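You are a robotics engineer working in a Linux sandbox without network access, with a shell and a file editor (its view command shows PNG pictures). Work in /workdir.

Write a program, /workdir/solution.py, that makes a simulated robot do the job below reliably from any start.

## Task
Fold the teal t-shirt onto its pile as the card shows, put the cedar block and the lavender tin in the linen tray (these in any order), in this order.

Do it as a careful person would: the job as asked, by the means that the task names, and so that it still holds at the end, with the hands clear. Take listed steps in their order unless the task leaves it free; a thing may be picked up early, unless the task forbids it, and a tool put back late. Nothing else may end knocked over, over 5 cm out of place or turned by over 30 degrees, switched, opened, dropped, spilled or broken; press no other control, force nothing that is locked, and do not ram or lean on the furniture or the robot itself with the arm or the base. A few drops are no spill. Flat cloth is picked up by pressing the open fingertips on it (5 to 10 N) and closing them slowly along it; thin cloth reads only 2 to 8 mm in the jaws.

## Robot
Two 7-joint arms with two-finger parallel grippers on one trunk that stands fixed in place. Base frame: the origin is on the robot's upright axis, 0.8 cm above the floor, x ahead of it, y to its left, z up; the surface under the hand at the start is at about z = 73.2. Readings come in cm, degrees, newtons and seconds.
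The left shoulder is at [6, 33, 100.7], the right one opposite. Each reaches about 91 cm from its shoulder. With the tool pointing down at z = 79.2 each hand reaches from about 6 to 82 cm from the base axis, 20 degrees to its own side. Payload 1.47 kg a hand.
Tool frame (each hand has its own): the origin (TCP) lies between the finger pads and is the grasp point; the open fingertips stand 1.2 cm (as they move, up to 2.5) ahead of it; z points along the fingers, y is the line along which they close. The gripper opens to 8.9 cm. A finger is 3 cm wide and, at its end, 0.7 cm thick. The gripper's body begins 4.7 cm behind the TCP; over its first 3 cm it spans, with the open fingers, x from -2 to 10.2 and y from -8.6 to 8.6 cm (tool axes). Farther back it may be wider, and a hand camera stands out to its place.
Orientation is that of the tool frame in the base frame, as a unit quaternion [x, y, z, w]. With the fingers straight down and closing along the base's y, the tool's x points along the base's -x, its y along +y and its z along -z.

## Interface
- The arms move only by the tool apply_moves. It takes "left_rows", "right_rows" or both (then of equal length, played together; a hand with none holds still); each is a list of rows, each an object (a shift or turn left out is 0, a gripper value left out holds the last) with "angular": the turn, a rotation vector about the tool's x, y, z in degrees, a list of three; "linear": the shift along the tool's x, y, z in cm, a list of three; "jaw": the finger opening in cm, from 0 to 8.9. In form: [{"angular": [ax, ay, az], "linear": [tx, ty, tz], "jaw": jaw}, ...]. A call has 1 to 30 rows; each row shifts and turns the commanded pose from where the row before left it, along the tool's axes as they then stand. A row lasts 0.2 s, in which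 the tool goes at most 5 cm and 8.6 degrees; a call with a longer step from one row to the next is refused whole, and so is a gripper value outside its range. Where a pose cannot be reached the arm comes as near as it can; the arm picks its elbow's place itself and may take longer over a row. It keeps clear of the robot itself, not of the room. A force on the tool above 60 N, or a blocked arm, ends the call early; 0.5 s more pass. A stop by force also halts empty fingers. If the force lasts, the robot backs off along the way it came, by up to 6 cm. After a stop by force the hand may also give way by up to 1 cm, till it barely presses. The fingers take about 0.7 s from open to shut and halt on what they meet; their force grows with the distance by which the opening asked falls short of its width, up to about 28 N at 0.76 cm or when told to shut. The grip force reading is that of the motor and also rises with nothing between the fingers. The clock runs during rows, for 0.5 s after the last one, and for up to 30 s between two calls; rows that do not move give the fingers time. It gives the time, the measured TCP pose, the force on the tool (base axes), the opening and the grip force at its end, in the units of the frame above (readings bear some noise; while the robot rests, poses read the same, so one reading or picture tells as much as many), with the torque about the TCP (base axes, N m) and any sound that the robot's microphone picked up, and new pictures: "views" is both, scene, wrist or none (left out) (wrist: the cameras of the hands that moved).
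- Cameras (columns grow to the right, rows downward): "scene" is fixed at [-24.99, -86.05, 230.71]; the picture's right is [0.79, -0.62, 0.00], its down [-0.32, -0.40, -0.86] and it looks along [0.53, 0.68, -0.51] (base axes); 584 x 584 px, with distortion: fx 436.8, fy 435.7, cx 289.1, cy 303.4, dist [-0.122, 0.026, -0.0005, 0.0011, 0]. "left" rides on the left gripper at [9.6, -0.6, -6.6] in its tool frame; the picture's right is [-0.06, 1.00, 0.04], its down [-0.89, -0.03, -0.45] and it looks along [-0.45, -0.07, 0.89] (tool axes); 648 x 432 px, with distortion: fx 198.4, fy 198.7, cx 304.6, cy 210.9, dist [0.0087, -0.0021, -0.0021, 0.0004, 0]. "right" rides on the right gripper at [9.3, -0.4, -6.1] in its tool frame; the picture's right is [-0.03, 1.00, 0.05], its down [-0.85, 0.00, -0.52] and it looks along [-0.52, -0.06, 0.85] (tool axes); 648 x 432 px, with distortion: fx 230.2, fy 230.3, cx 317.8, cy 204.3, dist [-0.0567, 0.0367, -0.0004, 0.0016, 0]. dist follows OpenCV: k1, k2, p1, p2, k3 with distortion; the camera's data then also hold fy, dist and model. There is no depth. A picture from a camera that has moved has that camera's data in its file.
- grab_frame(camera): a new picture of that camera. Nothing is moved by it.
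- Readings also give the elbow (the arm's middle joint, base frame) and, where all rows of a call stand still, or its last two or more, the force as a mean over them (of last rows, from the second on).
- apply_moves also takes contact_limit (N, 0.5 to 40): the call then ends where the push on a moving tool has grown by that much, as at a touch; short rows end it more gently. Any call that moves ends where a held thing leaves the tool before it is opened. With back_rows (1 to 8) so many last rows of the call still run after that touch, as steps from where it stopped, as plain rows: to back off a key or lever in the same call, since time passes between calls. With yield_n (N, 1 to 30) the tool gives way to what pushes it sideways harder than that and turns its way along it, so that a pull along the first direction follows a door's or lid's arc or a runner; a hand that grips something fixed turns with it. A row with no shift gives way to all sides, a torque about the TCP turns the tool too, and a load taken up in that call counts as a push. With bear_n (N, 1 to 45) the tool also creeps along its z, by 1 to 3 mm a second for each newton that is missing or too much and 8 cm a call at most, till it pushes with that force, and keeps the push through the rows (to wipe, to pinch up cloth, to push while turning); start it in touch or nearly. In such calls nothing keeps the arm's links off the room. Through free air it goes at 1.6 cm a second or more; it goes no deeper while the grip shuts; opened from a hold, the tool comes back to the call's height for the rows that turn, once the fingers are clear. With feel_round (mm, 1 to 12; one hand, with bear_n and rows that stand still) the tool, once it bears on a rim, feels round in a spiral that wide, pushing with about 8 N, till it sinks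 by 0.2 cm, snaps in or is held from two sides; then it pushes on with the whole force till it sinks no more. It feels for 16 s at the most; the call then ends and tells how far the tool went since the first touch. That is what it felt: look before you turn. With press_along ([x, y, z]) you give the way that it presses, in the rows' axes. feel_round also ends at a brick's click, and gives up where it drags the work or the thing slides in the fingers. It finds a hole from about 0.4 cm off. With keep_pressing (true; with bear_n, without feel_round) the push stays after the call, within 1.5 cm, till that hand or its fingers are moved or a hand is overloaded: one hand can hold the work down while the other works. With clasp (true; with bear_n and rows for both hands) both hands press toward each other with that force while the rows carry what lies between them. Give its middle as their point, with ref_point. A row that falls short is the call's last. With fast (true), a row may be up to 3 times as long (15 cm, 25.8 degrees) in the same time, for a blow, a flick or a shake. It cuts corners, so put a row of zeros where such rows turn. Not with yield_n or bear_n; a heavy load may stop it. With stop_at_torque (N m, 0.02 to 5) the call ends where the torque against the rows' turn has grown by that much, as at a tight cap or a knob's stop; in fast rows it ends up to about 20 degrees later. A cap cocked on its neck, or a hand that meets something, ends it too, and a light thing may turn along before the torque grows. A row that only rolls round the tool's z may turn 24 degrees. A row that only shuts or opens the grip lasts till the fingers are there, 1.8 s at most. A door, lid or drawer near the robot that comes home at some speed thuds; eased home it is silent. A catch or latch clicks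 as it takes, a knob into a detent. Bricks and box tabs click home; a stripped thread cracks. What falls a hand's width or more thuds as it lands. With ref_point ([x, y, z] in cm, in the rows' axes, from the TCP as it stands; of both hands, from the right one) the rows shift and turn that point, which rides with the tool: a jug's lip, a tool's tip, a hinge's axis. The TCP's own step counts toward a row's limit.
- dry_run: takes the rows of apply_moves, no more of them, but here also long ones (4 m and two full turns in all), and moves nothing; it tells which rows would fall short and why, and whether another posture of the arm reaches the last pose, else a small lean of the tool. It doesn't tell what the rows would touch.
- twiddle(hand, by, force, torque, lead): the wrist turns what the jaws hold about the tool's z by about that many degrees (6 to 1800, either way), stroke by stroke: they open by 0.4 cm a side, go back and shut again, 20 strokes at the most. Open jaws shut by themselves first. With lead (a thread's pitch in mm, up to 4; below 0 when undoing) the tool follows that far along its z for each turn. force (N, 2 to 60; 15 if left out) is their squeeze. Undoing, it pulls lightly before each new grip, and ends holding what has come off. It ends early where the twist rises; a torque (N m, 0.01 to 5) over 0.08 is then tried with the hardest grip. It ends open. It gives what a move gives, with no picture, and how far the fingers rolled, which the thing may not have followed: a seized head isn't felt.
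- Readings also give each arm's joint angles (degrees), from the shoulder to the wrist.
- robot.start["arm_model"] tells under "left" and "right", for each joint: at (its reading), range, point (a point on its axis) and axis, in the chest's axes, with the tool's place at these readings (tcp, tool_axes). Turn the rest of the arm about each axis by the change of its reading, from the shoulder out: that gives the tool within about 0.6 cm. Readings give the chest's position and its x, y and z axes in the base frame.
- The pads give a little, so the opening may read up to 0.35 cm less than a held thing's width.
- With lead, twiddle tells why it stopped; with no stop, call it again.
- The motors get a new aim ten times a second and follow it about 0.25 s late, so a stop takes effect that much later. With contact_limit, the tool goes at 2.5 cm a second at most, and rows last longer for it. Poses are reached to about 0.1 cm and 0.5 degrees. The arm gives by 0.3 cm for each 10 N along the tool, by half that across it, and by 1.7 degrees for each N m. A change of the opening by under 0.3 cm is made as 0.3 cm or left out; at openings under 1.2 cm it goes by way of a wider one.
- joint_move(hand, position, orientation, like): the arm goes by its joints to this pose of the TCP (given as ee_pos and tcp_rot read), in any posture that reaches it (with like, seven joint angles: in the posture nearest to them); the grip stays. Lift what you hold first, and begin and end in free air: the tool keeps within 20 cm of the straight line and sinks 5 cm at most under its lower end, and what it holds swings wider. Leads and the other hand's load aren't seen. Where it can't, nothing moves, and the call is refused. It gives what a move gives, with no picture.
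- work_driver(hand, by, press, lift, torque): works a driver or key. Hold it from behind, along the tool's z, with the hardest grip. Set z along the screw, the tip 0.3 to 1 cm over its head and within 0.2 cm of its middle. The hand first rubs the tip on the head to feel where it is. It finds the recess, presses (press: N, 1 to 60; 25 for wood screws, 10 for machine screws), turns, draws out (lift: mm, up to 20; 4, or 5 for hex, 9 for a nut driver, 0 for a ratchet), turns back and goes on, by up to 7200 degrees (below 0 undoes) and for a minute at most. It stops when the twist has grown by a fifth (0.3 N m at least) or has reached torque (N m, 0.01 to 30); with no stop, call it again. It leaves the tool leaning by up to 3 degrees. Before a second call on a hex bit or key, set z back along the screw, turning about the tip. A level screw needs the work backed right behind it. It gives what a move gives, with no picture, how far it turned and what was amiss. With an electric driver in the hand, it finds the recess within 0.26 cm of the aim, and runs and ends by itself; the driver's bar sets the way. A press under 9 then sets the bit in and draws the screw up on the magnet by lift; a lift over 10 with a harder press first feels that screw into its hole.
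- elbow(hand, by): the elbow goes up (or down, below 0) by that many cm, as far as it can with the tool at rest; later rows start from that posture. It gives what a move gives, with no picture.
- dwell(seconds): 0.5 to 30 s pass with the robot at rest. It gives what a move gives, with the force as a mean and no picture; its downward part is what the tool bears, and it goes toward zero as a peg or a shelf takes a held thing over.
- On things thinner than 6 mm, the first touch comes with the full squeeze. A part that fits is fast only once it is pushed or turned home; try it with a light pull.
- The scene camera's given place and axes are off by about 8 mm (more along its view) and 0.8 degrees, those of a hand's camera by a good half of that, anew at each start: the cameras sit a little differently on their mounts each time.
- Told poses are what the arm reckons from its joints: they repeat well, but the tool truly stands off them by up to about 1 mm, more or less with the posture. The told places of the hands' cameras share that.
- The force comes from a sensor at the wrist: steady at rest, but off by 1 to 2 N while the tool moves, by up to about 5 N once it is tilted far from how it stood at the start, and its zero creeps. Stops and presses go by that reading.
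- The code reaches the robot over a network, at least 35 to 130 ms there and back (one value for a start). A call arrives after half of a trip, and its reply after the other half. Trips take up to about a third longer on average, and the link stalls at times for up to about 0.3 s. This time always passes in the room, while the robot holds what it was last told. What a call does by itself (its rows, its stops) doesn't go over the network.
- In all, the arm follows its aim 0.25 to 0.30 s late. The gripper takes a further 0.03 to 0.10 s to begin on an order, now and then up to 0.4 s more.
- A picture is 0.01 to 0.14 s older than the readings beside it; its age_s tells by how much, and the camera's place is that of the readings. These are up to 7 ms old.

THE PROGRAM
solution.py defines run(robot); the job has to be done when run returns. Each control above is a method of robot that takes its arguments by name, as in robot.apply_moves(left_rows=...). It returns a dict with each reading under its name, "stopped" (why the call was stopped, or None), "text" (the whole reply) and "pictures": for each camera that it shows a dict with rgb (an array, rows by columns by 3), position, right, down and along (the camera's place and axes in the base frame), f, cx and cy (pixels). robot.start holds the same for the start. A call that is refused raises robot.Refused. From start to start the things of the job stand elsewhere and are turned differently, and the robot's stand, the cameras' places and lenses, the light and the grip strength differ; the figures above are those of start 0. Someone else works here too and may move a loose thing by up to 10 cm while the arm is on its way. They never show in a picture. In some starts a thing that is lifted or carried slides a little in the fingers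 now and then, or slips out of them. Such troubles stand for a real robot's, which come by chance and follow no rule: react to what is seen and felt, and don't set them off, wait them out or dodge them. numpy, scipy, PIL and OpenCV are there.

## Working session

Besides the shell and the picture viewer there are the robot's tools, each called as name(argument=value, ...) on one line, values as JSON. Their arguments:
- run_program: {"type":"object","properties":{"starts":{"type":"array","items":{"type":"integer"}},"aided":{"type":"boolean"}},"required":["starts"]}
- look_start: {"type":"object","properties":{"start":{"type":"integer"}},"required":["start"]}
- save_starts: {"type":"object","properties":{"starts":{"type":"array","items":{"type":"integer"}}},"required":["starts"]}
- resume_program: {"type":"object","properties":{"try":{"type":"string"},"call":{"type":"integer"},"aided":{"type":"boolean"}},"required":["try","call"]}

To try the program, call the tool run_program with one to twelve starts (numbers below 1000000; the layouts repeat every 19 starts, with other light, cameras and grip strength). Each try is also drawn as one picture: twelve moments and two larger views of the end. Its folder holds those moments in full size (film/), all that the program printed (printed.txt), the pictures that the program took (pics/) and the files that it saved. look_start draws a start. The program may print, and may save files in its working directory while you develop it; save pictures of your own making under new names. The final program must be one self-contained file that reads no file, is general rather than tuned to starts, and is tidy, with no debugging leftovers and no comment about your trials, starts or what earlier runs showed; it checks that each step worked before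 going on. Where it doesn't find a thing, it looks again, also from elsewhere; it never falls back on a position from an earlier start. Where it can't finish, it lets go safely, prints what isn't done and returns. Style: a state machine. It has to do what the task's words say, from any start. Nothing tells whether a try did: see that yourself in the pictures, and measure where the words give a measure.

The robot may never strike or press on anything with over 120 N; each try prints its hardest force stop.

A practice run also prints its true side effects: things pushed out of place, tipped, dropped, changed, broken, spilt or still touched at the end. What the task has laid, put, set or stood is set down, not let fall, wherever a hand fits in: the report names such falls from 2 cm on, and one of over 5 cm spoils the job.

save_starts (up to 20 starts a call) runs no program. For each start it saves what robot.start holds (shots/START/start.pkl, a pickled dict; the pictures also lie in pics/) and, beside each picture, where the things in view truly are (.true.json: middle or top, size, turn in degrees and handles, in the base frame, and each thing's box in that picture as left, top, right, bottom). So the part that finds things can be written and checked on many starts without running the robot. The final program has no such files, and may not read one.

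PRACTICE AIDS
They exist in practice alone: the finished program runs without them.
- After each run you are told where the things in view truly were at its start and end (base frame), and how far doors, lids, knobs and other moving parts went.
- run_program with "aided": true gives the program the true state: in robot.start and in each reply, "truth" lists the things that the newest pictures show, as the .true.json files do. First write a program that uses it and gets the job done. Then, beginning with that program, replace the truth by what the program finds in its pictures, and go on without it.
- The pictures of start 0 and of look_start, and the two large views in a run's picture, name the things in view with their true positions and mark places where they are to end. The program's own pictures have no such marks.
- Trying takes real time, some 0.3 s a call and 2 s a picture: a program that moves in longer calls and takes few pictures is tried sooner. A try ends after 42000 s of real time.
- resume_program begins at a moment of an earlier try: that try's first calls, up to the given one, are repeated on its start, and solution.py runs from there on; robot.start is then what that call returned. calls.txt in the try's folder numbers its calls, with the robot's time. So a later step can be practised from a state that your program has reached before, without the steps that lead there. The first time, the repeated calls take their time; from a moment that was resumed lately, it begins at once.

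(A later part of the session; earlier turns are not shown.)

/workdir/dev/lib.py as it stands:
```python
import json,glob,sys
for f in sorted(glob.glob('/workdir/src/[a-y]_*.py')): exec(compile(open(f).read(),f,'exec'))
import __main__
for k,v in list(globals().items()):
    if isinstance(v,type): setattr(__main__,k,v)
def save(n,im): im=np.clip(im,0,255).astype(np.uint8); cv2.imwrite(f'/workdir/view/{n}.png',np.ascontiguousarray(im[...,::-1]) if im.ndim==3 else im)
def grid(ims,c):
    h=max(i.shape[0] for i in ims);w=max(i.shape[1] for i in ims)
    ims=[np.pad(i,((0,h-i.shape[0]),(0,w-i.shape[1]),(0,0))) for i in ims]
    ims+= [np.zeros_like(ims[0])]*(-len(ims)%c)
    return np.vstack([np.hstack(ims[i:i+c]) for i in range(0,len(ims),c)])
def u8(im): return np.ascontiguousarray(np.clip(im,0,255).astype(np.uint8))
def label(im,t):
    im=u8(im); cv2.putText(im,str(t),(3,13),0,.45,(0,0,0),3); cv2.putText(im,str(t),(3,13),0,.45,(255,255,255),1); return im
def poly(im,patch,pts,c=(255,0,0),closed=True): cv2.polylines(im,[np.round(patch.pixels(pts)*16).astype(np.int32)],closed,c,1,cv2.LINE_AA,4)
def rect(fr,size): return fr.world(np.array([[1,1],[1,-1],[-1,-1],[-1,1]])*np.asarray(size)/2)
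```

run_program(starts=[3,4,6,13,19,20,11,30,49,68,87,106], aided=true)

```text
start 3: the program ran to its end; ended at 157 s after 69 calls; force stops 0; side effects: none; picture: runs/012_start3/film.png
truly, at the start (base frame, cm): teal baby t-shirt middle [76.5, 38.1, 76.9], its own corners (two of the hem, then the upper outer ends) [[81.2, 42.0, 73.7], [77.9, 40.4, 73.7], [68.1, 42.7, 74.1], [80.5, 29.2, 73.6]], the middle of its top edge [68.6, 33.3, 74.2], 24% lying open; cedar block middle [56.0, 49.6, 74.6], turned -91.0 degrees; linen tray top [70.5, -23.5, 73.9], turned -90.0 degrees; lavender tin middle [56.4, 39.0, 74.7], turned 3.0 degrees; folded baby t-shirt middle [65.9, -24.0, 76.9], turned -89.0 degrees
truly, at the end (base frame, cm): teal baby t-shirt middle [69.1, 24.9, 74.6], its own corners (two of the hem, then the upper outer ends) [[73.1, 8.1, 73.6], [74.0, 23.4, 73.7], [71.2, 46.6, 73.7], [68.2, 11.1, 73.6]], the middle of its top edge [71.9, 31.2, 73.7], 43% lying open; cedar block middle [56.0, 49.6, 74.6], turned -91.0 degrees; linen tray top [70.5, -23.5, 73.9], turned -90.0 degrees; lavender tin middle [56.4, 39.0, 74.7], turned 3.0 degrees; folded baby t-shirt middle [65.9, -24.0, 76.9], turned -89.0 degrees; folded baby t-shirt middle [66.4, -23.4, 74.9], turned -92.0 degrees; linen tray middle [70.5, -23.5, 74.6], turned -90.0 degrees; folding card middle [93.7, -23.4, 85.2], turned -87.0 degrees
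truly, parts that move: brown carton back wall turns from 90 (shut) to 0 (open) degrees: 178 at the start, 178 to 178 on the way, 178 at the end; brown carton back bottom flap turns from 90 (shut) to 0 (open) degrees: 0 at the start, 0 to 0 on the way, 0 at the end

start 4: the program ran to its end; ended at 137 s after 67 calls; force stops 0; side effects: none; picture: runs/012_start4/film.png
truly, at the start (base frame, cm): teal baby t-shirt middle [75.8, 33.4, 76.6], its own corners (two of the hem, then the upper outer ends) [[73.2, 31.9, 73.7], [70.2, 37.9, 73.7], [71.7, 41.0, 73.7], [81.6, 28.0, 73.8]], the middle of its top edge [74.3, 36.0, 77.3], 22% lying open; cedar block middle [54.3, 44.0, 74.6], turned -49.0 degrees; linen tray top [69.9, -25.7, 74.0], turned -82.0 degrees; lavender tin middle [55.1, 34.1, 74.7], turned 20.0 degrees
truly, at the end (base frame, cm): teal baby t-shirt middle [69.5, 12.0, 74.2], its own corners (two of the hem, then the upper outer ends) [[67.6, 13.6, 74.2], [74.1, 31.7, 74.5], [52.6, 19.9, 74.7], [77.0, -6.1, 74.1]], the middle of its top edge [59.6, 3.1, 73.7], 70% lying open; cedar block middle [54.3, 44.0, 74.6], turned -49.0 degrees; linen tray top [69.9, -25.7, 74.0], turned -82.0 degrees; lavender tin middle [55.1, 34.1, 74.7], turned 20.0 degrees; folded baby t-shirt middle [65.5, -26.9, 77.0], turned -81.0 degrees; folded baby t-shirt middle [65.9, -26.2, 75.0], turned -83.0 degrees; linen tray middle [69.9, -25.7, 74.8], turned -82.0 degrees
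truly, parts that move: brown carton left wall turns from 90 (shut) to 0 (open) degrees: 2 at the start, 2 to 2 on the way, 2 at the end; brown carton back wall turns from 90 (shut) to 0 (open) degrees: 178 at the start, 178 to 178 on the way, 178 at the end; brown carton left bottom flap turns from 90 (shut) to 0 (open) degrees: 0 at the start, 0 to 0 on the way, 0 at the end; brown carton front bottom flap turns from 90 (shut) to 0 (open) degrees: 0 at the start, 0 to 0 on the way, 0 at the end; brown carton back bottom flap turns from 90 (shut) to 0 (open) degrees: 0 at the start, 0 to 0 on the way, 0 at the end; brown carton back top flap turns from 90 (shut) to 0 (open) degrees: 0 at the start, 0 to 0 on the way, 0 at the end; brown carton right wall turns from 90 (shut) to 0 (open) degrees: 2 at the start, 2 to 2 on the way, 2 at the end; brown carton right bottom flap turns from 90 (shut) to 0 (open) degrees: -0 at the start, -0 to -0 on the way, -0 at the end

start 6: the program ran to its end; ended at 144 s after 65 calls; force stops 0; side effects: none; picture: runs/012_start6/film.png
truly, at the start (base frame, cm): teal baby t-shirt middle [76.7, 42.0, 76.1], its own corners (two of the hem, then the upper outer ends) [[79.3, 43.6, 73.3], [82.4, 37.6, 73.3], [80.9, 34.5, 73.2], [70.8, 47.2, 73.3]], the middle of its top edge [78.3, 39.4, 76.9], 23% lying open; cedar block middle [54.4, 54.0, 74.1], turned -127.0 degrees; linen tray top [74.7, -24.3, 73.6], turned -85.0 degrees; lavender tin middle [58.2, 43.9, 74.2], turned 11.0 degrees; folded baby t-shirt middle [69.8, -25.3, 76.6], turned -84.0 degrees; folded baby t-shirt middle [70.3, -24.6, 74.6], turned -86.0 degrees; linen tray middle [74.7, -24.3, 74.3], turned -85.0 degrees
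truly, at the end (base frame, cm): teal baby t-shirt middle [70.5, 9.5, 74.0], its own corners (two of the hem, then the upper outer ends) [[77.5, 24.3, 74.2], [59.1, 24.1, 73.8], [56.0, 6.9, 74.3], [89.5, 3.9, 75.2]], the middle of its top edge [70.3, 5.8, 74.3], 65% lying open; cedar block middle [54.4, 54.0, 74.1], turned -127.0 degrees; linen tray top [74.7, -24.3, 73.6], turned -85.0 degrees; lavender tin middle [58.2, 43.9, 74.2], turned 11.0 degrees; folded baby t-shirt middle [69.8, -25.3, 76.6], turned -84.0 degrees; folded baby t-shirt middle [70.3, -24.6, 74.6], turned -86.0 degrees; linen tray middle [74.7, -24.3, 74.3], turned -85.0 degrees
truly, parts that move: brown carton back bottom flap turns from 90 (shut) to 0 (open) degrees: 0 at the start, 0 to 0 on the way, 0 at the end; brown carton front bottom flap turns from 90 (shut) to 0 (open) degrees: 0 at the start, 0 to 0 on the way, 0 at the end; brown carton left bottom flap turns from 90 (shut) to 0 (open) degrees: 0 at the start, 0 to 0 on the way, 0 at the end

start 13: the program ran to its end; ended at 168 s after 75 calls; force stops 0; side effects: linen tray was pushed out of place; picture: runs/012_start13/film.png
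truly, at the start (base frame, cm): teal baby t-shirt middle [83.6, 19.7, 77.1], its own corners (two of the hem, then the upper outer ends) [[88.4, 20.1, 74.6], [89.2, 27.7, 74.8], [90.8, 26.8, 74.6], [88.3, 10.4, 75.5]], the middle of its top edge [82.3, 24.0, 77.1], 23% lying open; cedar block middle [60.3, 39.8, 75.4], turned -89.0 degrees; linen tray top [65.9, -38.3, 74.8], turned -94.0 degrees; lavender tin middle [55.9, 26.3, 75.6], turned -7.0 degrees; folded baby t-shirt middle [60.9, -38.5, 77.8], turned -92.0 degrees; folded baby t-shirt middle [61.5, -37.9, 75.8], turned -95.0 degrees; linen tray middle [65.9, -38.3, 75.5], turned -94.0 degrees
truly, at the end (base frame, cm): teal baby t-shirt middle [67.2, -14.1, 76.4], its own corners (two of the hem, then the upper outer ends) [[58.0, -17.3, 76.0], [61.3, -20.1, 78.6], [63.5, -9.4, 74.5], [73.0, -10.2, 74.5]], the middle of its top edge [72.1, -4.3, 75.3], 36% lying open; cedar block middle [60.3, 39.8, 75.4], turned -89.0 degrees; linen tray top [62.0, -31.7, 74.8], turned -102.0 degrees; lavender tin middle [55.9, 26.3, 75.6], turned -7.0 degrees; linen tray middle [62.0, -31.7, 75.5], turned -102.0 degrees; folded baby t-shirt middle [55.1, -27.2, 77.8], turned -111.0 degrees; folded baby t-shirt middle [56.0, -26.9, 75.8], turned -113.0 degrees; folding card middle [89.3, -37.3, 86.1], turned -93.0 degrees
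truly, parts that move: brown carton back bottom flap turns from 90 (shut) to 0 (open) degrees: 0 at the start, 0 to 0 on the way, 0 at the end; brown carton back wall turns from 90 (shut) to 0 (open) degrees: 178 at the start, 178 to 178 on the way, 178 at the end; brown carton front bottom flap turns from 90 (shut) to 0 (open) degrees: 0 at the start, 0 to 0 on the way, 0 at the end; brown carton left bottom flap turns from 90 (shut) to 0 (open) degrees: 0 at the start, 0 to 0 on the way, 0 at the end

start 19: the program ran to its end; ended at 241 s after 99 calls; force stops 0; side effects: none; picture: runs/012_start19/film.png
truly, at the start (base frame, cm): teal baby t-shirt middle [76.3, 33.1, 76.2], its own corners (two of the hem, then the upper outer ends) [[79.0, 34.5, 73.3], [81.6, 28.3, 73.3], [79.8, 25.3, 73.2], [70.8, 38.8, 73.4]], the middle of its top edge [77.6, 30.4, 76.9], 23% lying open; cedar block middle [55.1, 48.0, 74.2], turned -113.0 degrees; linen tray top [68.2, -31.5, 73.6], turned -89.0 degrees; lavender tin middle [60.8, 32.9, 74.3], turned -24.0 degrees; folded baby t-shirt middle [63.5, -32.1, 76.6], turned -88.0 degrees; folded baby t-shirt middle [64.0, -31.5, 74.6], turned -91.0 degrees; linen tray middle [68.2, -31.5, 74.3], turned -89.0 degrees
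truly, at the end (base frame, cm): teal baby t-shirt middle [73.6, 6.0, 73.8], its own corners (two of the hem, then the upper outer ends) [[66.3, 4.3, 74.1], [79.5, -12.8, 73.4], [60.9, -6.0, 73.3], [82.3, 25.2, 73.9]], the middle of its top edge [64.3, 14.8, 73.3], 61% lying open; cedar block middle [55.1, 48.0, 74.2], turned -113.0 degrees; linen tray top [68.2, -31.5, 73.6], turned -89.0 degrees; lavender tin middle [60.8, 32.9, 74.3], turned -24.0 degrees; folding card middle [92.1, -31.7, 84.8], turned -88.0 degrees; linen tray middle [68.2, -31.5, 74.3], turned -89.0 degrees; folded baby t-shirt middle [64.0, -31.5, 74.6], turned -91.0 degrees; folded baby t-shirt middle [63.5, -32.1, 76.6], turned -88.0 degrees
truly, parts that move: brown carton back wall turns from 90 (shut) to 0 (open) degrees: 178 at the start, 178 to 178 on the way, 178 at the end; brown carton back bottom flap turns from 90 (shut) to 0 (open) degrees: 0 at the start, 0 to 0 on the way, 0 at the end; brown carton back top flap turns from 90 (shut) to 0 (open) degrees: 0 at the start, 0 to 0 on the way, 0 at the end

start 20: the program ran to its end; ended at 279 s after 112 calls; force stops 0; side effects: none; picture: runs/012_start20/film.png
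truly, at the start (base frame, cm): teal baby t-shirt middle [79.9, 12.0, 78.3], its own corners (two of the hem, then the upper outer ends) [[84.9, 15.4, 75.1], [81.4, 14.1, 75.1], [71.9, 17.4, 75.6], [82.8, 2.7, 75.1]], the middle of its top edge [71.4, 8.0, 75.7], 24% lying open; cedar block middle [59.1, 25.7, 75.9], turned -95.0 degrees; linen tray top [65.2, -46.6, 75.4], turned -92.0 degrees; lavender tin middle [59.2, 11.0, 76.1], turned -18.0 degrees; folded baby t-shirt middle [60.7, -47.0, 78.4], turned -91.0 degrees; folded baby t-shirt middle [61.2, -46.4, 76.4], turned -93.0 degrees; linen tray middle [65.2, -46.6, 76.1], turned -92.0 degrees
truly, at the end (base frame, cm): teal baby t-shirt middle [73.4, -9.9, 76.0], its own corners (two of the hem, then the upper outer ends) [[79.4, 10.0, 77.2], [63.2, 3.1, 76.0], [62.9, -24.3, 76.0], [64.7, -10.4, 76.4]], the middle of its top edge [79.2, -25.2, 77.8], 57% lying open; cedar block middle [59.1, 25.7, 75.9], turned -95.0 degrees; lavender tin middle [59.2, 11.0, 76.1], turned -18.0 degrees; linen tray middle [65.2, -46.6, 76.1], turned -92.0 degrees; folded baby t-shirt middle [61.2, -46.4, 76.4], turned -93.0 degrees; folded baby t-shirt middle [60.7, -47.0, 78.4], turned -91.0 degrees; folding card middle [87.7, -53.8, 86.6], turned -95.0 degrees
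truly, parts that move: brown carton left wall turns from 90 (shut) to 0 (open) degrees: 2 at the start, 2 to 2 on the way, 2 at the end; brown carton left bottom flap turns from 90 (shut) to 0 (open) degrees: 0 at the start, 0 to 0 on the way, 0 at the end; brown carton front bottom flap turns from 90 (shut) to 0 (open) degrees: 0 at the start, 0 to 0 on the way, 0 at the end

start 11: the program ran to its end; ended at 68 s after 37 calls; force stops 0; side effects: none; picture: runs/012_start11/film.png
truly, at the start (base frame, cm): teal baby t-shirt middle [69.1, -11.4, 74.5], its own corners (two of the hem, then the upper outer ends) [[52.7, 4.2, 74.4], [49.4, -22.5, 74.7], [75.3, -33.3, 74.5], [80.4, 8.2, 74.5]], the middle of its top edge [85.1, -13.4, 74.4], 100% lying open; cedar block middle [61.3, 29.3, 75.2], turned -73.0 degrees; linen tray top [64.4, -53.7, 74.6], turned -98.0 degrees; lavender tin middle [59.9, 15.2, 75.3], turned 0.0 degrees
truly, at the end (base frame, cm): teal baby t-shirt middle [69.0, -11.0, 75.0], its own corners (two of the hem, then the upper outer ends) [[52.6, -7.0, 76.1], [52.5, -9.3, 76.2], [78.2, -7.6, 76.0], [76.3, -17.5, 76.3]], the middle of its top edge [84.6, -13.5, 74.4], 48% lying open; cedar block middle [61.3, 29.3, 75.2], turned -73.0 degrees; linen tray top [64.4, -53.7, 74.6], turned -98.0 degrees; lavender tin middle [59.9, 15.2, 75.3], turned 0.0 degrees; folded baby t-shirt middle [59.7, -53.6, 77.6], turned -97.0 degrees; folded baby t-shirt middle [60.4, -53.0, 75.6], turned -100.0 degrees; linen tray middle [64.4, -53.7, 75.3], turned -98.0 degrees
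truly, parts that move: brown carton left bottom flap turns from 90 (shut) to 0 (open) degrees: 0 at the start, 0 to 0 on the way, 0 at the end; brown carton back bottom flap turns from 90 (shut) to 0 (open) degrees: 0 at the start, 0 to 0 on the way, 0 at the end; brown carton back wall turns from 90 (shut) to 0 (open) degrees: 178 at the start, 178 to 178 on the way, 178 at the end

start 30: the program ran to its end; ended at 114 s after 60 calls; force stops 0; side effects: none; picture: runs/012_start30/film.png
truly, at the start (base frame, cm): teal baby t-shirt middle [69.1, -11.4, 74.5], its own corners (two of the hem, then the upper outer ends) [[52.7, 4.2, 74.4], [49.4, -22.5, 74.7], [75.3, -33.3, 74.5], [80.4, 8.2, 74.5]], the middle of its top edge [85.1, -13.4, 74.4], 100% lying open; cedar block middle [61.3, 29.3, 75.2], turned -73.0 degrees; linen tray top [64.4, -53.7, 74.6], turned -98.0 degrees; lavender tin middle [59.9, 15.2, 75.3], turned 0.0 degrees
truly, at the end (base frame, cm): teal baby t-shirt middle [58.5, -41.3, 78.9], its own corners (two of the hem, then the upper outer ends) [[53.0, -41.1, 74.8], [58.8, -39.9, 76.6], [55.1, -44.7, 78.5], [60.4, -38.0, 76.7]], the middle of its top edge [59.3, -43.9, 75.3], 16% lying open; cedar block middle [61.3, 29.3, 75.2], turned -73.0 degrees; linen tray top [64.4, -53.7, 74.6], turned -98.0 degrees; lavender tin middle [59.9, 15.2, 75.3], turned 0.0 degrees; folded baby t-shirt middle [59.7, -53.6, 77.6], turned -97.0 degrees; folded baby t-shirt middle [60.4, -53.0, 75.6], turned -100.0 degrees; linen tray middle [64.4, -53.7, 75.3], turned -98.0 degrees; folding card middle [88.2, -53.2, 85.9], turned -95.0 degrees
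truly, parts that move: brown carton left bottom flap turns from 90 (shut) to 0 (open) degrees: 0 at the start, 0 to 0 on the way, 0 at the end; brown carton back bottom flap turns from 90 (shut) to 0 (open) degrees: 0 at the start, 0 to 0 on the way, 0 at the end; brown carton back wall turns from 90 (shut) to 0 (open) degrees: 178 at the start, 178 to 178 on the way, 178 at the end; brown carton back top flap turns from 90 (shut) to 0 (open) degrees: 0 at the start, 0 to 0 on the way, 0 at the end

start 49: the program ran to its end; ended at 81 s after 36 calls; force stops 0; side effects: none; picture: runs/012_start49/film.png
truly, at the start (base frame, cm): teal baby t-shirt middle [69.1, -11.4, 74.5], its own corners (two of the hem, then the upper outer ends) [[52.7, 4.2, 74.4], [49.4, -22.5, 74.7], [75.3, -33.3, 74.5], [80.4, 8.2, 74.5]], the middle of its top edge [85.1, -13.4, 74.4], 100% lying open; cedar block middle [61.3, 29.3, 75.2], turned -73.0 degrees; linen tray top [64.4, -53.7, 74.6], turned -98.0 degrees; lavender tin middle [59.9, 15.2, 75.3], turned 0.0 degrees; folded baby t-shirt middle [59.7, -53.6, 77.6], turned -97.0 degrees; folded baby t-shirt middle [60.4, -53.0, 75.6], turned -100.0 degrees; linen tray middle [64.4, -53.7, 75.3], turned -98.0 degrees; folding card middle [88.2, -53.2, 85.9], turned -95.0 degrees
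truly, at the end (base frame, cm): teal baby t-shirt middle [69.5, -14.3, 74.8], its own corners (two of the hem, then the upper outer ends) [[52.6, 0.4, 74.9], [50.9, -26.3, 74.7], [76.2, -28.2, 74.3], [75.5, -2.0, 74.3]], the middle of its top edge [81.0, -15.9, 74.4], 88% lying open; cedar block middle [61.3, 29.3, 75.2], turned -73.0 degrees; linen tray top [64.4, -53.7, 74.6], turned -98.0 degrees; lavender tin middle [59.9, 15.2, 75.3], turned 0.0 degrees; folded baby t-shirt middle [59.7, -53.6, 77.6], turned -97.0 degrees; folded baby t-shirt middle [60.4, -53.0, 75.6], turned -100.0 degrees; linen tray middle [64.4, -53.7, 75.3], turned -98.0 degrees
truly, parts that move: brown carton left bottom flap turns from 90 (shut) to 0 (open) degrees: 0 at the start, 0 to 0 on the way, 0 at the end; brown carton left wall turns from 90 (shut) to 0 (open) degrees: 2 at the start, 2 to 2 on the way, 2 at the end; brown carton front bottom flap turns from 90 (shut) to 0 (open) degrees: 0 at the start, 0 to 0 on the way, 0 at the end; brown carton back top flap turns from 90 (shut) to 0 (open) degrees: 0 at the start, 0 to 0 on the way, 0 at the end; brown carton back wall turns from 90 (shut) to 0 (open) degrees: 178 at the start, 178 to 178 on the way, 178 at the end

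start 68: the program ran to its end; ended at 68 s after 33 calls; force stops 0; side effects: none; picture: runs/012_start68/film.png
truly, at the start (base frame, cm): teal baby t-shirt middle [69.1, -11.4, 74.5], its own corners (two of the hem, then the upper outer ends) [[52.7, 4.2, 74.4], [49.4, -22.5, 74.7], [75.3, -33.3, 74.5], [80.4, 8.2, 74.5]], the middle of its top edge [85.1, -13.4, 74.4], 100% lying open; cedar block middle [61.3, 29.3, 75.2], turned -73.0 degrees; linen tray top [64.4, -53.7, 74.6], turned -98.0 degrees; lavender tin middle [59.9, 15.2, 75.3], turned 0.0 degrees
truly, at the end (base frame, cm): teal baby t-shirt middle [68.7, -15.2, 74.8], its own corners (two of the hem, then the upper outer ends) [[51.8, -1.0, 74.8], [50.6, -27.7, 74.9], [77.0, -34.5, 74.3], [79.4, 3.3, 74.3]], the middle of its top edge [75.7, -16.6, 74.6], 89% lying open; cedar block middle [61.3, 29.3, 75.2], turned -73.0 degrees; linen tray top [64.4, -53.7, 74.6], turned -98.0 degrees; lavender tin middle [59.9, 15.2, 75.3], turned 0.0 degrees; folded baby t-shirt middle [59.7, -53.6, 77.6], turned -97.0 degrees; folded baby t-shirt middle [60.4, -53.0, 75.6], turned -100.0 degrees; linen tray middle [64.4, -53.7, 75.3], turned -98.0 degrees
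truly, parts that move: brown carton left bottom flap turns from 90 (shut) to 0 (open) degrees: 0 at the start, 0 to 0 on the way, 0 at the end; brown carton front bottom flap turns from 90 (shut) to 0 (open) degrees: 0 at the start, 0 to 0 on the way, 0 at the end; brown carton back top flap turns from 90 (shut) to 0 (open) degrees: 0 at the start, 0 to 0 on the way, 0 at the end; brown carton back wall turns from 90 (shut) to 0 (open) degrees: 178 at the start, 178 to 178 on the way, 178 at the end

start 87: the program ran to its end; ended at 78 s after 46 calls; force stops 0; side effects: baby tee on the floor; picture: runs/012_start87/film.png
truly, at the start (base frame, cm): teal baby t-shirt middle [69.1, -11.4, 74.5], its own corners (two of the hem, then the upper outer ends) [[52.7, 4.2, 74.4], [49.4, -22.5, 74.7], [75.3, -33.3, 74.5], [80.4, 8.2, 74.5]], the middle of its top edge [85.1, -13.4, 74.4], 100% lying open; cedar block middle [61.3, 29.3, 75.2], turned -73.0 degrees; linen tray top [64.4, -53.7, 74.6], turned -98.0 degrees; lavender tin middle [59.9, 15.2, 75.3], turned 0.0 degrees
truly, at the end (base frame, cm): cedar block middle [61.3, 29.3, 75.2], turned -73.0 degrees; linen tray top [64.4, -53.7, 74.6], turned -98.0 degrees; lavender tin middle [59.9, 15.2, 75.3], turned 0.0 degrees; folded baby t-shirt middle [59.7, -53.6, 77.6], turned -97.0 degrees
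truly, parts that move: brown carton left bottom flap turns from 90 (shut) to 0 (open) degrees: 0 at the start, 0 to 0 on the way, 0 at the end; brown carton back wall turns from 90 (shut) to 0 (open) degrees: 178 at the start, 178 to 178 on the way, 178 at the end; brown carton back bottom flap turns from 90 (shut) to 0 (open) degrees: 0 at the start, 0 to 0 on the way, 0 at the end; brown carton back top flap turns from 90 (shut) to 0 (open) degrees: 0 at the start, 0 to 0 on the way, 0 at the end

start 106: the program ran to its end; ended at 220 s after 94 calls; force stops 0; side effects: baby tee on the floor; picture: runs/012_start106/film.png
truly, at the start (base frame, cm): teal baby t-shirt middle [69.1, -11.4, 74.5], its own corners (two of the hem, then the upper outer ends) [[52.7, 4.2, 74.4], [49.4, -22.5, 74.7], [75.3, -33.3, 74.5], [80.4, 8.2, 74.5]], the middle of its top edge [85.1, -13.4, 74.4], 100% lying open; cedar block middle [61.3, 29.3, 75.2], turned -73.0 degrees; linen tray top [64.4, -53.7, 74.6], turned -98.0 degrees; lavender tin middle [59.9, 15.2, 75.3], turned 0.0 degrees; folded baby t-shirt middle [59.7, -53.6, 77.6], turned -97.0 degrees; folded baby t-shirt middle [60.4, -53.0, 75.6], turned -100.0 degrees; linen tray middle [64.4, -53.7, 75.3], turned -98.0 degrees
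truly, at the end (base frame, cm): cedar block middle [61.3, 29.3, 75.2], turned -73.0 degrees; linen tray top [64.4, -53.7, 74.6], turned -98.0 degrees; lavender tin middle [59.9, 15.2, 75.3], turned 0.0 degrees; folded baby t-shirt middle [59.7, -53.6, 77.6], turned -97.0 degrees; folded baby t-shirt middle [60.4, -53.0, 75.6], turned -100.0 degrees; linen tray middle [64.4, -53.7, 75.3], turned -98.0 degrees
truly, parts that move: brown carton back top flap turns from 90 (shut) to 0 (open) degrees: 0 at the start, 0 to 0 on the way, 0 at the end; brown carton back wall turns from 90 (shut) to 0 (open) degrees: 178 at the start, 178 to 178 on the way, 178 at the end; brown carton left bottom flap turns from 90 (shut) to 0 (open) degrees: 0 at the start, 0 to 0 on the way, 0 at the end; brown carton front bottom flap turns from 90 (shut) to 0 (open) degrees: 0 at the start, 0 to 0 on the way, 0 at the end; brown carton back bottom flap turns from 90 (shut) to 0 (open) degrees: 0 at the start, 0 to 0 on the way, 0 at the end
```

```bash
cd /workdir/dev; cat > lg.sh <<'E'
r=$(printf %03d $1); shift; for d in $(for s in "$@"; do ls -d /workdir/runs/${r}_start$s; done); do echo; echo "== ${d##*start}"; grep -v '^  [a-z_]* n\|^ *$\|^errors\|^z \|STATE inspect\|STATE survey\|keep . \(survey\|pile\)\|trail' $d/printed.txt | sed 's/^STATE \([a-z_]*\).*/>\1/; s/^  keep \([0-9]*\).*/#\1/; s/out of reach, approached as far as the arm can//; s/  */ /g' | cut -c1-200 | tr '\n' ' '; done
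E
sh lg.sh 12 '*'; python3 kv.py 9 3.3 '12_*/cloth+final@1:'
```

```text
== 106
#3 flat misfit 0.11 max 0.6 at [2.1 4.2] -3 neck 0.102 face down False >spread spread [31.5 12. ] proper False span 22.0 yaw -4  ! left hand : row 8 (row 8: the arm is stretched; short by 2.1 cm and 2.0 degrees) HITCH a pose was out of reach >recover #4 >untangle span 36.7 #7 flat misfit 4.75 max 20.0 at [14.8 13.8] -43 folded misfit 0.56 [ 81.4 5.3 267.1 91.2 0.2] >untangle span 41.2 #10 flat misfit 2.8 max 13.2 at [33.5 15.4] -132 folded misfit 0.23 [ 88. -25.3 139.2 219.2 5.1] neck 0.112 face down False >spread spread [31.5 12. ] proper True span 21.7 yaw -38 #11 flat misfit 3.12 max 12.3 at [40.9 -0.3] -167 folded misfit 0.68 [ 69.1 -28.3 89.9 18.2 2.8] >spread spread [ 0. 13.3] proper True span 21.4 yaw 89  ! left hand : row 11 (row 11: the arm is stretched; short by 0.9 cm and 1.0 degrees) HITCH a pose was out of reach >recover #12 HITCH the shirt is not in view >recover #13 HITCH the shirt is not in view 
== 11
#3 flat misfit 0.08 max 0.5 at [2.3 4.3] -4 neck 0.127 face down False >fold_sides side -1 far right 35 30 12 #4 side 1 far left 50 30 20  ! right hand : row 1 (row 1: the arm would meet the other arm; short by 3.5 cm and 3.0 degrees) HITCH a pose was out of reach >recover #5 
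== 13
#3 >untangle HITCH no two far tips were found >recover #8 flat misfit 4.87 max 15.5 at [ 9.9 -34.7] 51 folded misfit 0.98 [ 93.6 -22.7 174. 187.3 1.2] >untangle HITCH stopped in row 7 (right hand): the held thing left the tool; the commanded pose is now the measured one >recover #9 >untangle HITCH stopped in row 7 (right hand): the held thing left the tool; the commanded pose is now the measured one >recover #10 >untangle HITCH stopped in row 3 (right hand): the held thing left the tool; the commanded pose is now the measured one >recover #11 >untangle HITCH stopped in row 7 (right hand): the held thing left the tool; the commanded pose is now the measured one >recover 
== 19
#3 >untangle span 36.3 #6 flat misfit 3.27 max 20.0 at [ 21.8 -12.5] 68 folded misfit 0.23 [ 71.4 -7. 69.7 288.9 4. ] >untangle HITCH stopped in row 12 (left hand): the held thing left the tool; the commanded pose is now the measured one >recover #7 flat misfit 3.26 max 20.0 at [ 21.8 -12.4] 68 folded misfit 0.24 [ 71.4 -6.9 69.6 289.3 4. ] >untangle span 43.7 #10 flat misfit 3.27 max 15.2 at [ 37.5 -11.3] 142 folded misfit 0.28 [ 89.1 17.8 217.7 141.2 4.4] neck -0.004 face down True >spread spread [31.5 12. ] proper False span 21.7 yaw 37  ! right hand : row 10 (row 10: the arm is stretched; short by 2.5 cm and 3.0 degrees) HITCH a pose was out of reach >recover #11 >untangle span 42.5 
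== 20
#3 >untangle span 39.4 #6 flat misfit 3.17 max 14.4 at [37.8 12.8] -141 folded misfit 0.18 [ 94.1 -19.8 147. 212.5 3.1] >spread spread [31.5 12. ] proper True span 21.6 yaw -30 #7 flat misfit 3.14 max 11.5 at [43.4 1.1] -167 folded misfit 0.8 [ 72.2 -22.8 93.2 20.2 2.3] >untangle span 42.0 #10 flat misfit 3.46 max 16.1 at [39.6 14.4] -143 folded misfit 0.37 [ 93.5 -19.6 142.9 216.1 3.8] neck 0.123 face down False >spread spread [31.5 12. ] proper True span 21.8 yaw -34 #11 flat misfit 3.13 max 8.4 at [27.7 15. ] -107 folded misfit 0.66 [ 71.3 -23.7 88.2 20.2 2.5] >spread spread [ 0. 13.3] proper True span 21.2 yaw 91  ! left hand : row 11 (row 11: the arm is stretched; short by 0.6 cm and 1.0 degrees) HITCH a pose was out of reach >recover #12 >untangle span 36.4 
== 3
#3 >untangle  ! right hand : row 3 (row 3: joint 1 at its end (1 is at the shoulder); short by 1.0 cm and 2.0 degrees) HITCH a pose was out of reach >recover #5 >untangle  ! right hand : row 5 (row 5: joint 1 at its end (1 is at the shoulder); short by 3.8 cm and 2.0 degrees) HITCH a pose was out of reach >recover #7 flat misfit 5.61 max 21.1 at [14.2 24.8] -37 folded misfit 0.75 [ 61. 24.3 19.2 343.8 -0.1] >untangle  ! right hand : row 4 (row 4: joint 1 at its end (1 is at the shoulder); short by 3.0 cm and 5.0 degrees) HITCH a pose was out of reach >recover #9 >untangle HITCH the cloth is not in the fingers >recover #10 >untangle  ! right hand : row 5 (row 5: joint 1 at its end (1 is at the shoulder); short by 4.1 cm and 5.0 degrees) HITCH a pose was out of reach >recover 
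== 30
#3 flat misfit 0.09 max 0.5 at [2.3 4.3] -4 neck 0.145 face down False >fold_sides side -1 far right 35 30 12 #4 side 1 far left 50 15 30 #5 >fold_hem #6 >stack packet [16.8 14.8]  ! right hand : row 17 (row 17: joint 7 at its end (1 is at the shoulder); short by 2.0 cm and 8.0 degrees) HITCH a pose was out of reach >recover  ! right hand : row 4 (row 4: joint 7 at its end (1 is at the shoulder); short by 0.4 cm and 8.0 degrees) HITCH a pose was out of reach >recover  ! right hand : row 4 (row 4: joint 7 at its end (1 is at the shoulder); short by 0.5 cm and 9.0 degrees) HITCH a pose was out of reach >recover  ! right hand : row 4 (row 4: joint 7 at its end (1 is at the shoulder); short by 0.4 cm and 8.0 degrees) HITCH a pose was out of reach >recover  ! right hand : row 4 (row 4: joint 7 at its end (1 is at the shoulder); short by 0.4 cm and 8.0 degrees) HITCH a pose was out of reach >recover  ! right hand : row 4 (row 4: joint 7 at its end (1 is at the shoulder); short by 0.5 cm and 9.0 degrees) HITCH a pose was out of reach >recover  ! right hand : row 4 (row 4: joint 7 at its end (1 is at the shoulder); short by 0.4 cm and 8.0 degrees) HITCH a pose was out of reach >recover  ! right hand : row 4 (row 4: joint 7 at its end (1 is at the shoulder); short by 0.4 cm and 8.0 degrees) HITCH a pose was out of reach >recover  ! right hand : row 4 (row 4: joint 7 at its end (1 is at the shoulder); short by 0.5 cm and 9.0 degrees) HITCH a pose was out of reach >recover  ! right hand : row 4 (row 4: joint 7 at its end (1 is at the shoulder); short by 0.5 cm and 9.0 degrees) HITCH a pose was out of reach >recover  ! right hand : row 4 (row 4: joint 7 at its end (1 is at the shoulder); short by 0.5 cm and 9.0 degrees) HITCH a pose was out of reach >recover  ! right hand : row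 4 (row 4: joint 7 at its end (1 is at the shoulder); short by 0.5 cm and 8.0 degrees) HITCH a pose was out of reach 
== 4
#3 >untangle span 38.0 #6 flat misfit 2.58 max 12.7 at [18.7 16.2] -81 folded misfit 0.26 [ 86.5 24.6 221.9 137. 6.1] neck 0.135 face down False >spread spread [31.5 12. ] proper True span 21.7 yaw 38  ! right hand : row 7 (row 7: joint 1 at its end (1 is at the shoulder); short by 0.3 cm and 0.0 degrees) HITCH a pose was out of reach >recover #7 flat misfit 2.61 max 12.8 at [18. 16.1] -79 folded misfit 0.26 [ 86.2 25.2 223.8 138.3 5.8] neck 0.129 face down False >spread spread [31.5 12. ] proper True span 21.6 yaw 42  ! right hand : row 7 (row 7: joint 1 at its end (1 is at the shoulder); short by 0.2 cm and 0.0 degrees) HITCH a pose was out of reach >recover #8 flat misfit 2.74 max 12.2 at [ 33.9 -12.1] 134 folded misfit 0.29 [ 85.8 25.8 226.5 137.4 5.4] neck -0.006 face down True >spread spread [31.5 12. ] proper False span 21.4 yaw 45  ! right hand : row 5 (row 5: joint 1 at its end (1 is at the shoulder); short by 0.1 cm and 0.0 degrees) HITCH a pose was out of reach >recover #9 flat misfit 2.73 max 12.2 at [ 34. -12.1] 135 folded misfit 0.29 [ 85.5 25.9 227.6 137. 5.5] neck -0.007 face down True >spread spread [31.5 12. ] proper False span 21.4 yaw 44  ! right hand : row 7 (row 7: joint 1 at its end (1 is at the shoulder); short by 0.1 cm and 0.0 degrees) HITCH a pose was out of reach >recover #10 flat misfit 2.82 max 12.1 at [ 34.2 -11.6] 136 folded misfit 0.3 [ 85. 26.6 230.5 135.5 5.1] neck -0.009 face down True 
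== 49
#3 flat misfit 0.11 max 0.5 at [2.1 4.3] -3 neck 0.112 face down False >spread spread [31.5 12. ] proper True span 22.0 yaw -4 #4 flat misfit 0.65 max 7.6 at [2.1 0. ] 1 neck 0.085 face down False >spread spread [31.5 12. ] proper True span 21.7 yaw 1 #5 flat misfit 0.86 max 5.4 at [2.6 0.6] 0 neck 0.03 face down True 
== 6
#3 >untangle span 37.1 #6 flat misfit 2.6 max 11.3 at [ 16.9 -13.2] 77 folded misfit 0.51 [ 91.8 7.2 147.4 218. 5.6] neck 0.03 face down True >spread spread [31.5 12. ] proper False span 21.8 yaw -44 #7 flat misfit 2.91 max 10.2 at [38.4 -2.2] -178 folded misfit 0.81 [ 92.8 12.5 166. 240.8 2.1] >untangle  ! right hand : row 6 (row 6: joint 7 at its end (1 is at the shoulder); short by 0.5 cm and 2.0 degrees) HITCH a pose was out of reach >recover #8 flat misfit 2.91 max 10.2 at [38.4 -2.1] -177 folded misfit 0.84 [ 93.2 13.1 167.7 239.1 1.8] >untangle  ! right hand : row 7 (row 7: joint 7 at its end (1 is at the shoulder); short by 1.9 cm and 8.0 degrees) HITCH a pose was out of reach >recover #9 flat misfit 2.9 max 10.3 at [38.4 -2.3] -178 folded misfit 0.81 [ 93.1 12.8 166.9 240. 1.9] >untangle  ! right hand : row 6 (row 6: joint 7 at its end (1 is at the shoulder); short by 1.1 cm and 5.0 degrees) HITCH a pose was out of reach >recover #10 flat misfit 3.0 max 9.7 at [20.2 10. ] -93 folded misfit 0.82 [ 92.9 12.4 165.8 240.9 2.1] >untangle  ! right hand : row 6 (row 6: joint 7 at its end (1 is at the shoulder); short by 0.3 cm and 1.0 degrees) HITCH a pose was out of reach 
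== 68
#3 flat misfit 0.09 max 0.5 at [2.1 4.4] -4 neck 0.116 face down False >spread spread [28.8 17. ] proper True span 32.2 yaw -4 #4 flat misfit 0.96 max 6.3 at [ 2.1 -0.7] 1 folded misfit 0.1 [ 51.1 -13.9 357.2 6.5 11.3] >spread spread [28.8 17. ] proper True span 31.4 yaw -8 HITCH a pinch took no cloth >recover #5 flat misfit 0.97 max 6.2 at [ 2.1 -0.7] 1 folded misfit 0.14 [ 51.1 -14.1 -3. 7. 11.5] 
== 87
#3 flat misfit 0.07 max 0.5 at [2.1 4.4] -3 neck 0.128 face down False >spread spread [ 0. 13.3] proper True span 21.9 yaw -4  ! left hand : row 8 (row 8: the arm is stretched; short by 0.8 cm and 2.0 degrees) HITCH a pose was out of reach >recover #4 HITCH the shirt is not in view >recover #5 HITCH the shirt is not in view >recover #6 HITCH the shirt is not in view >recover #7 HITCH the shirt is not in view >recover #8 HITCH the shirt is not in view >recover #9 HITCH the shirt is not in view >recover 
```

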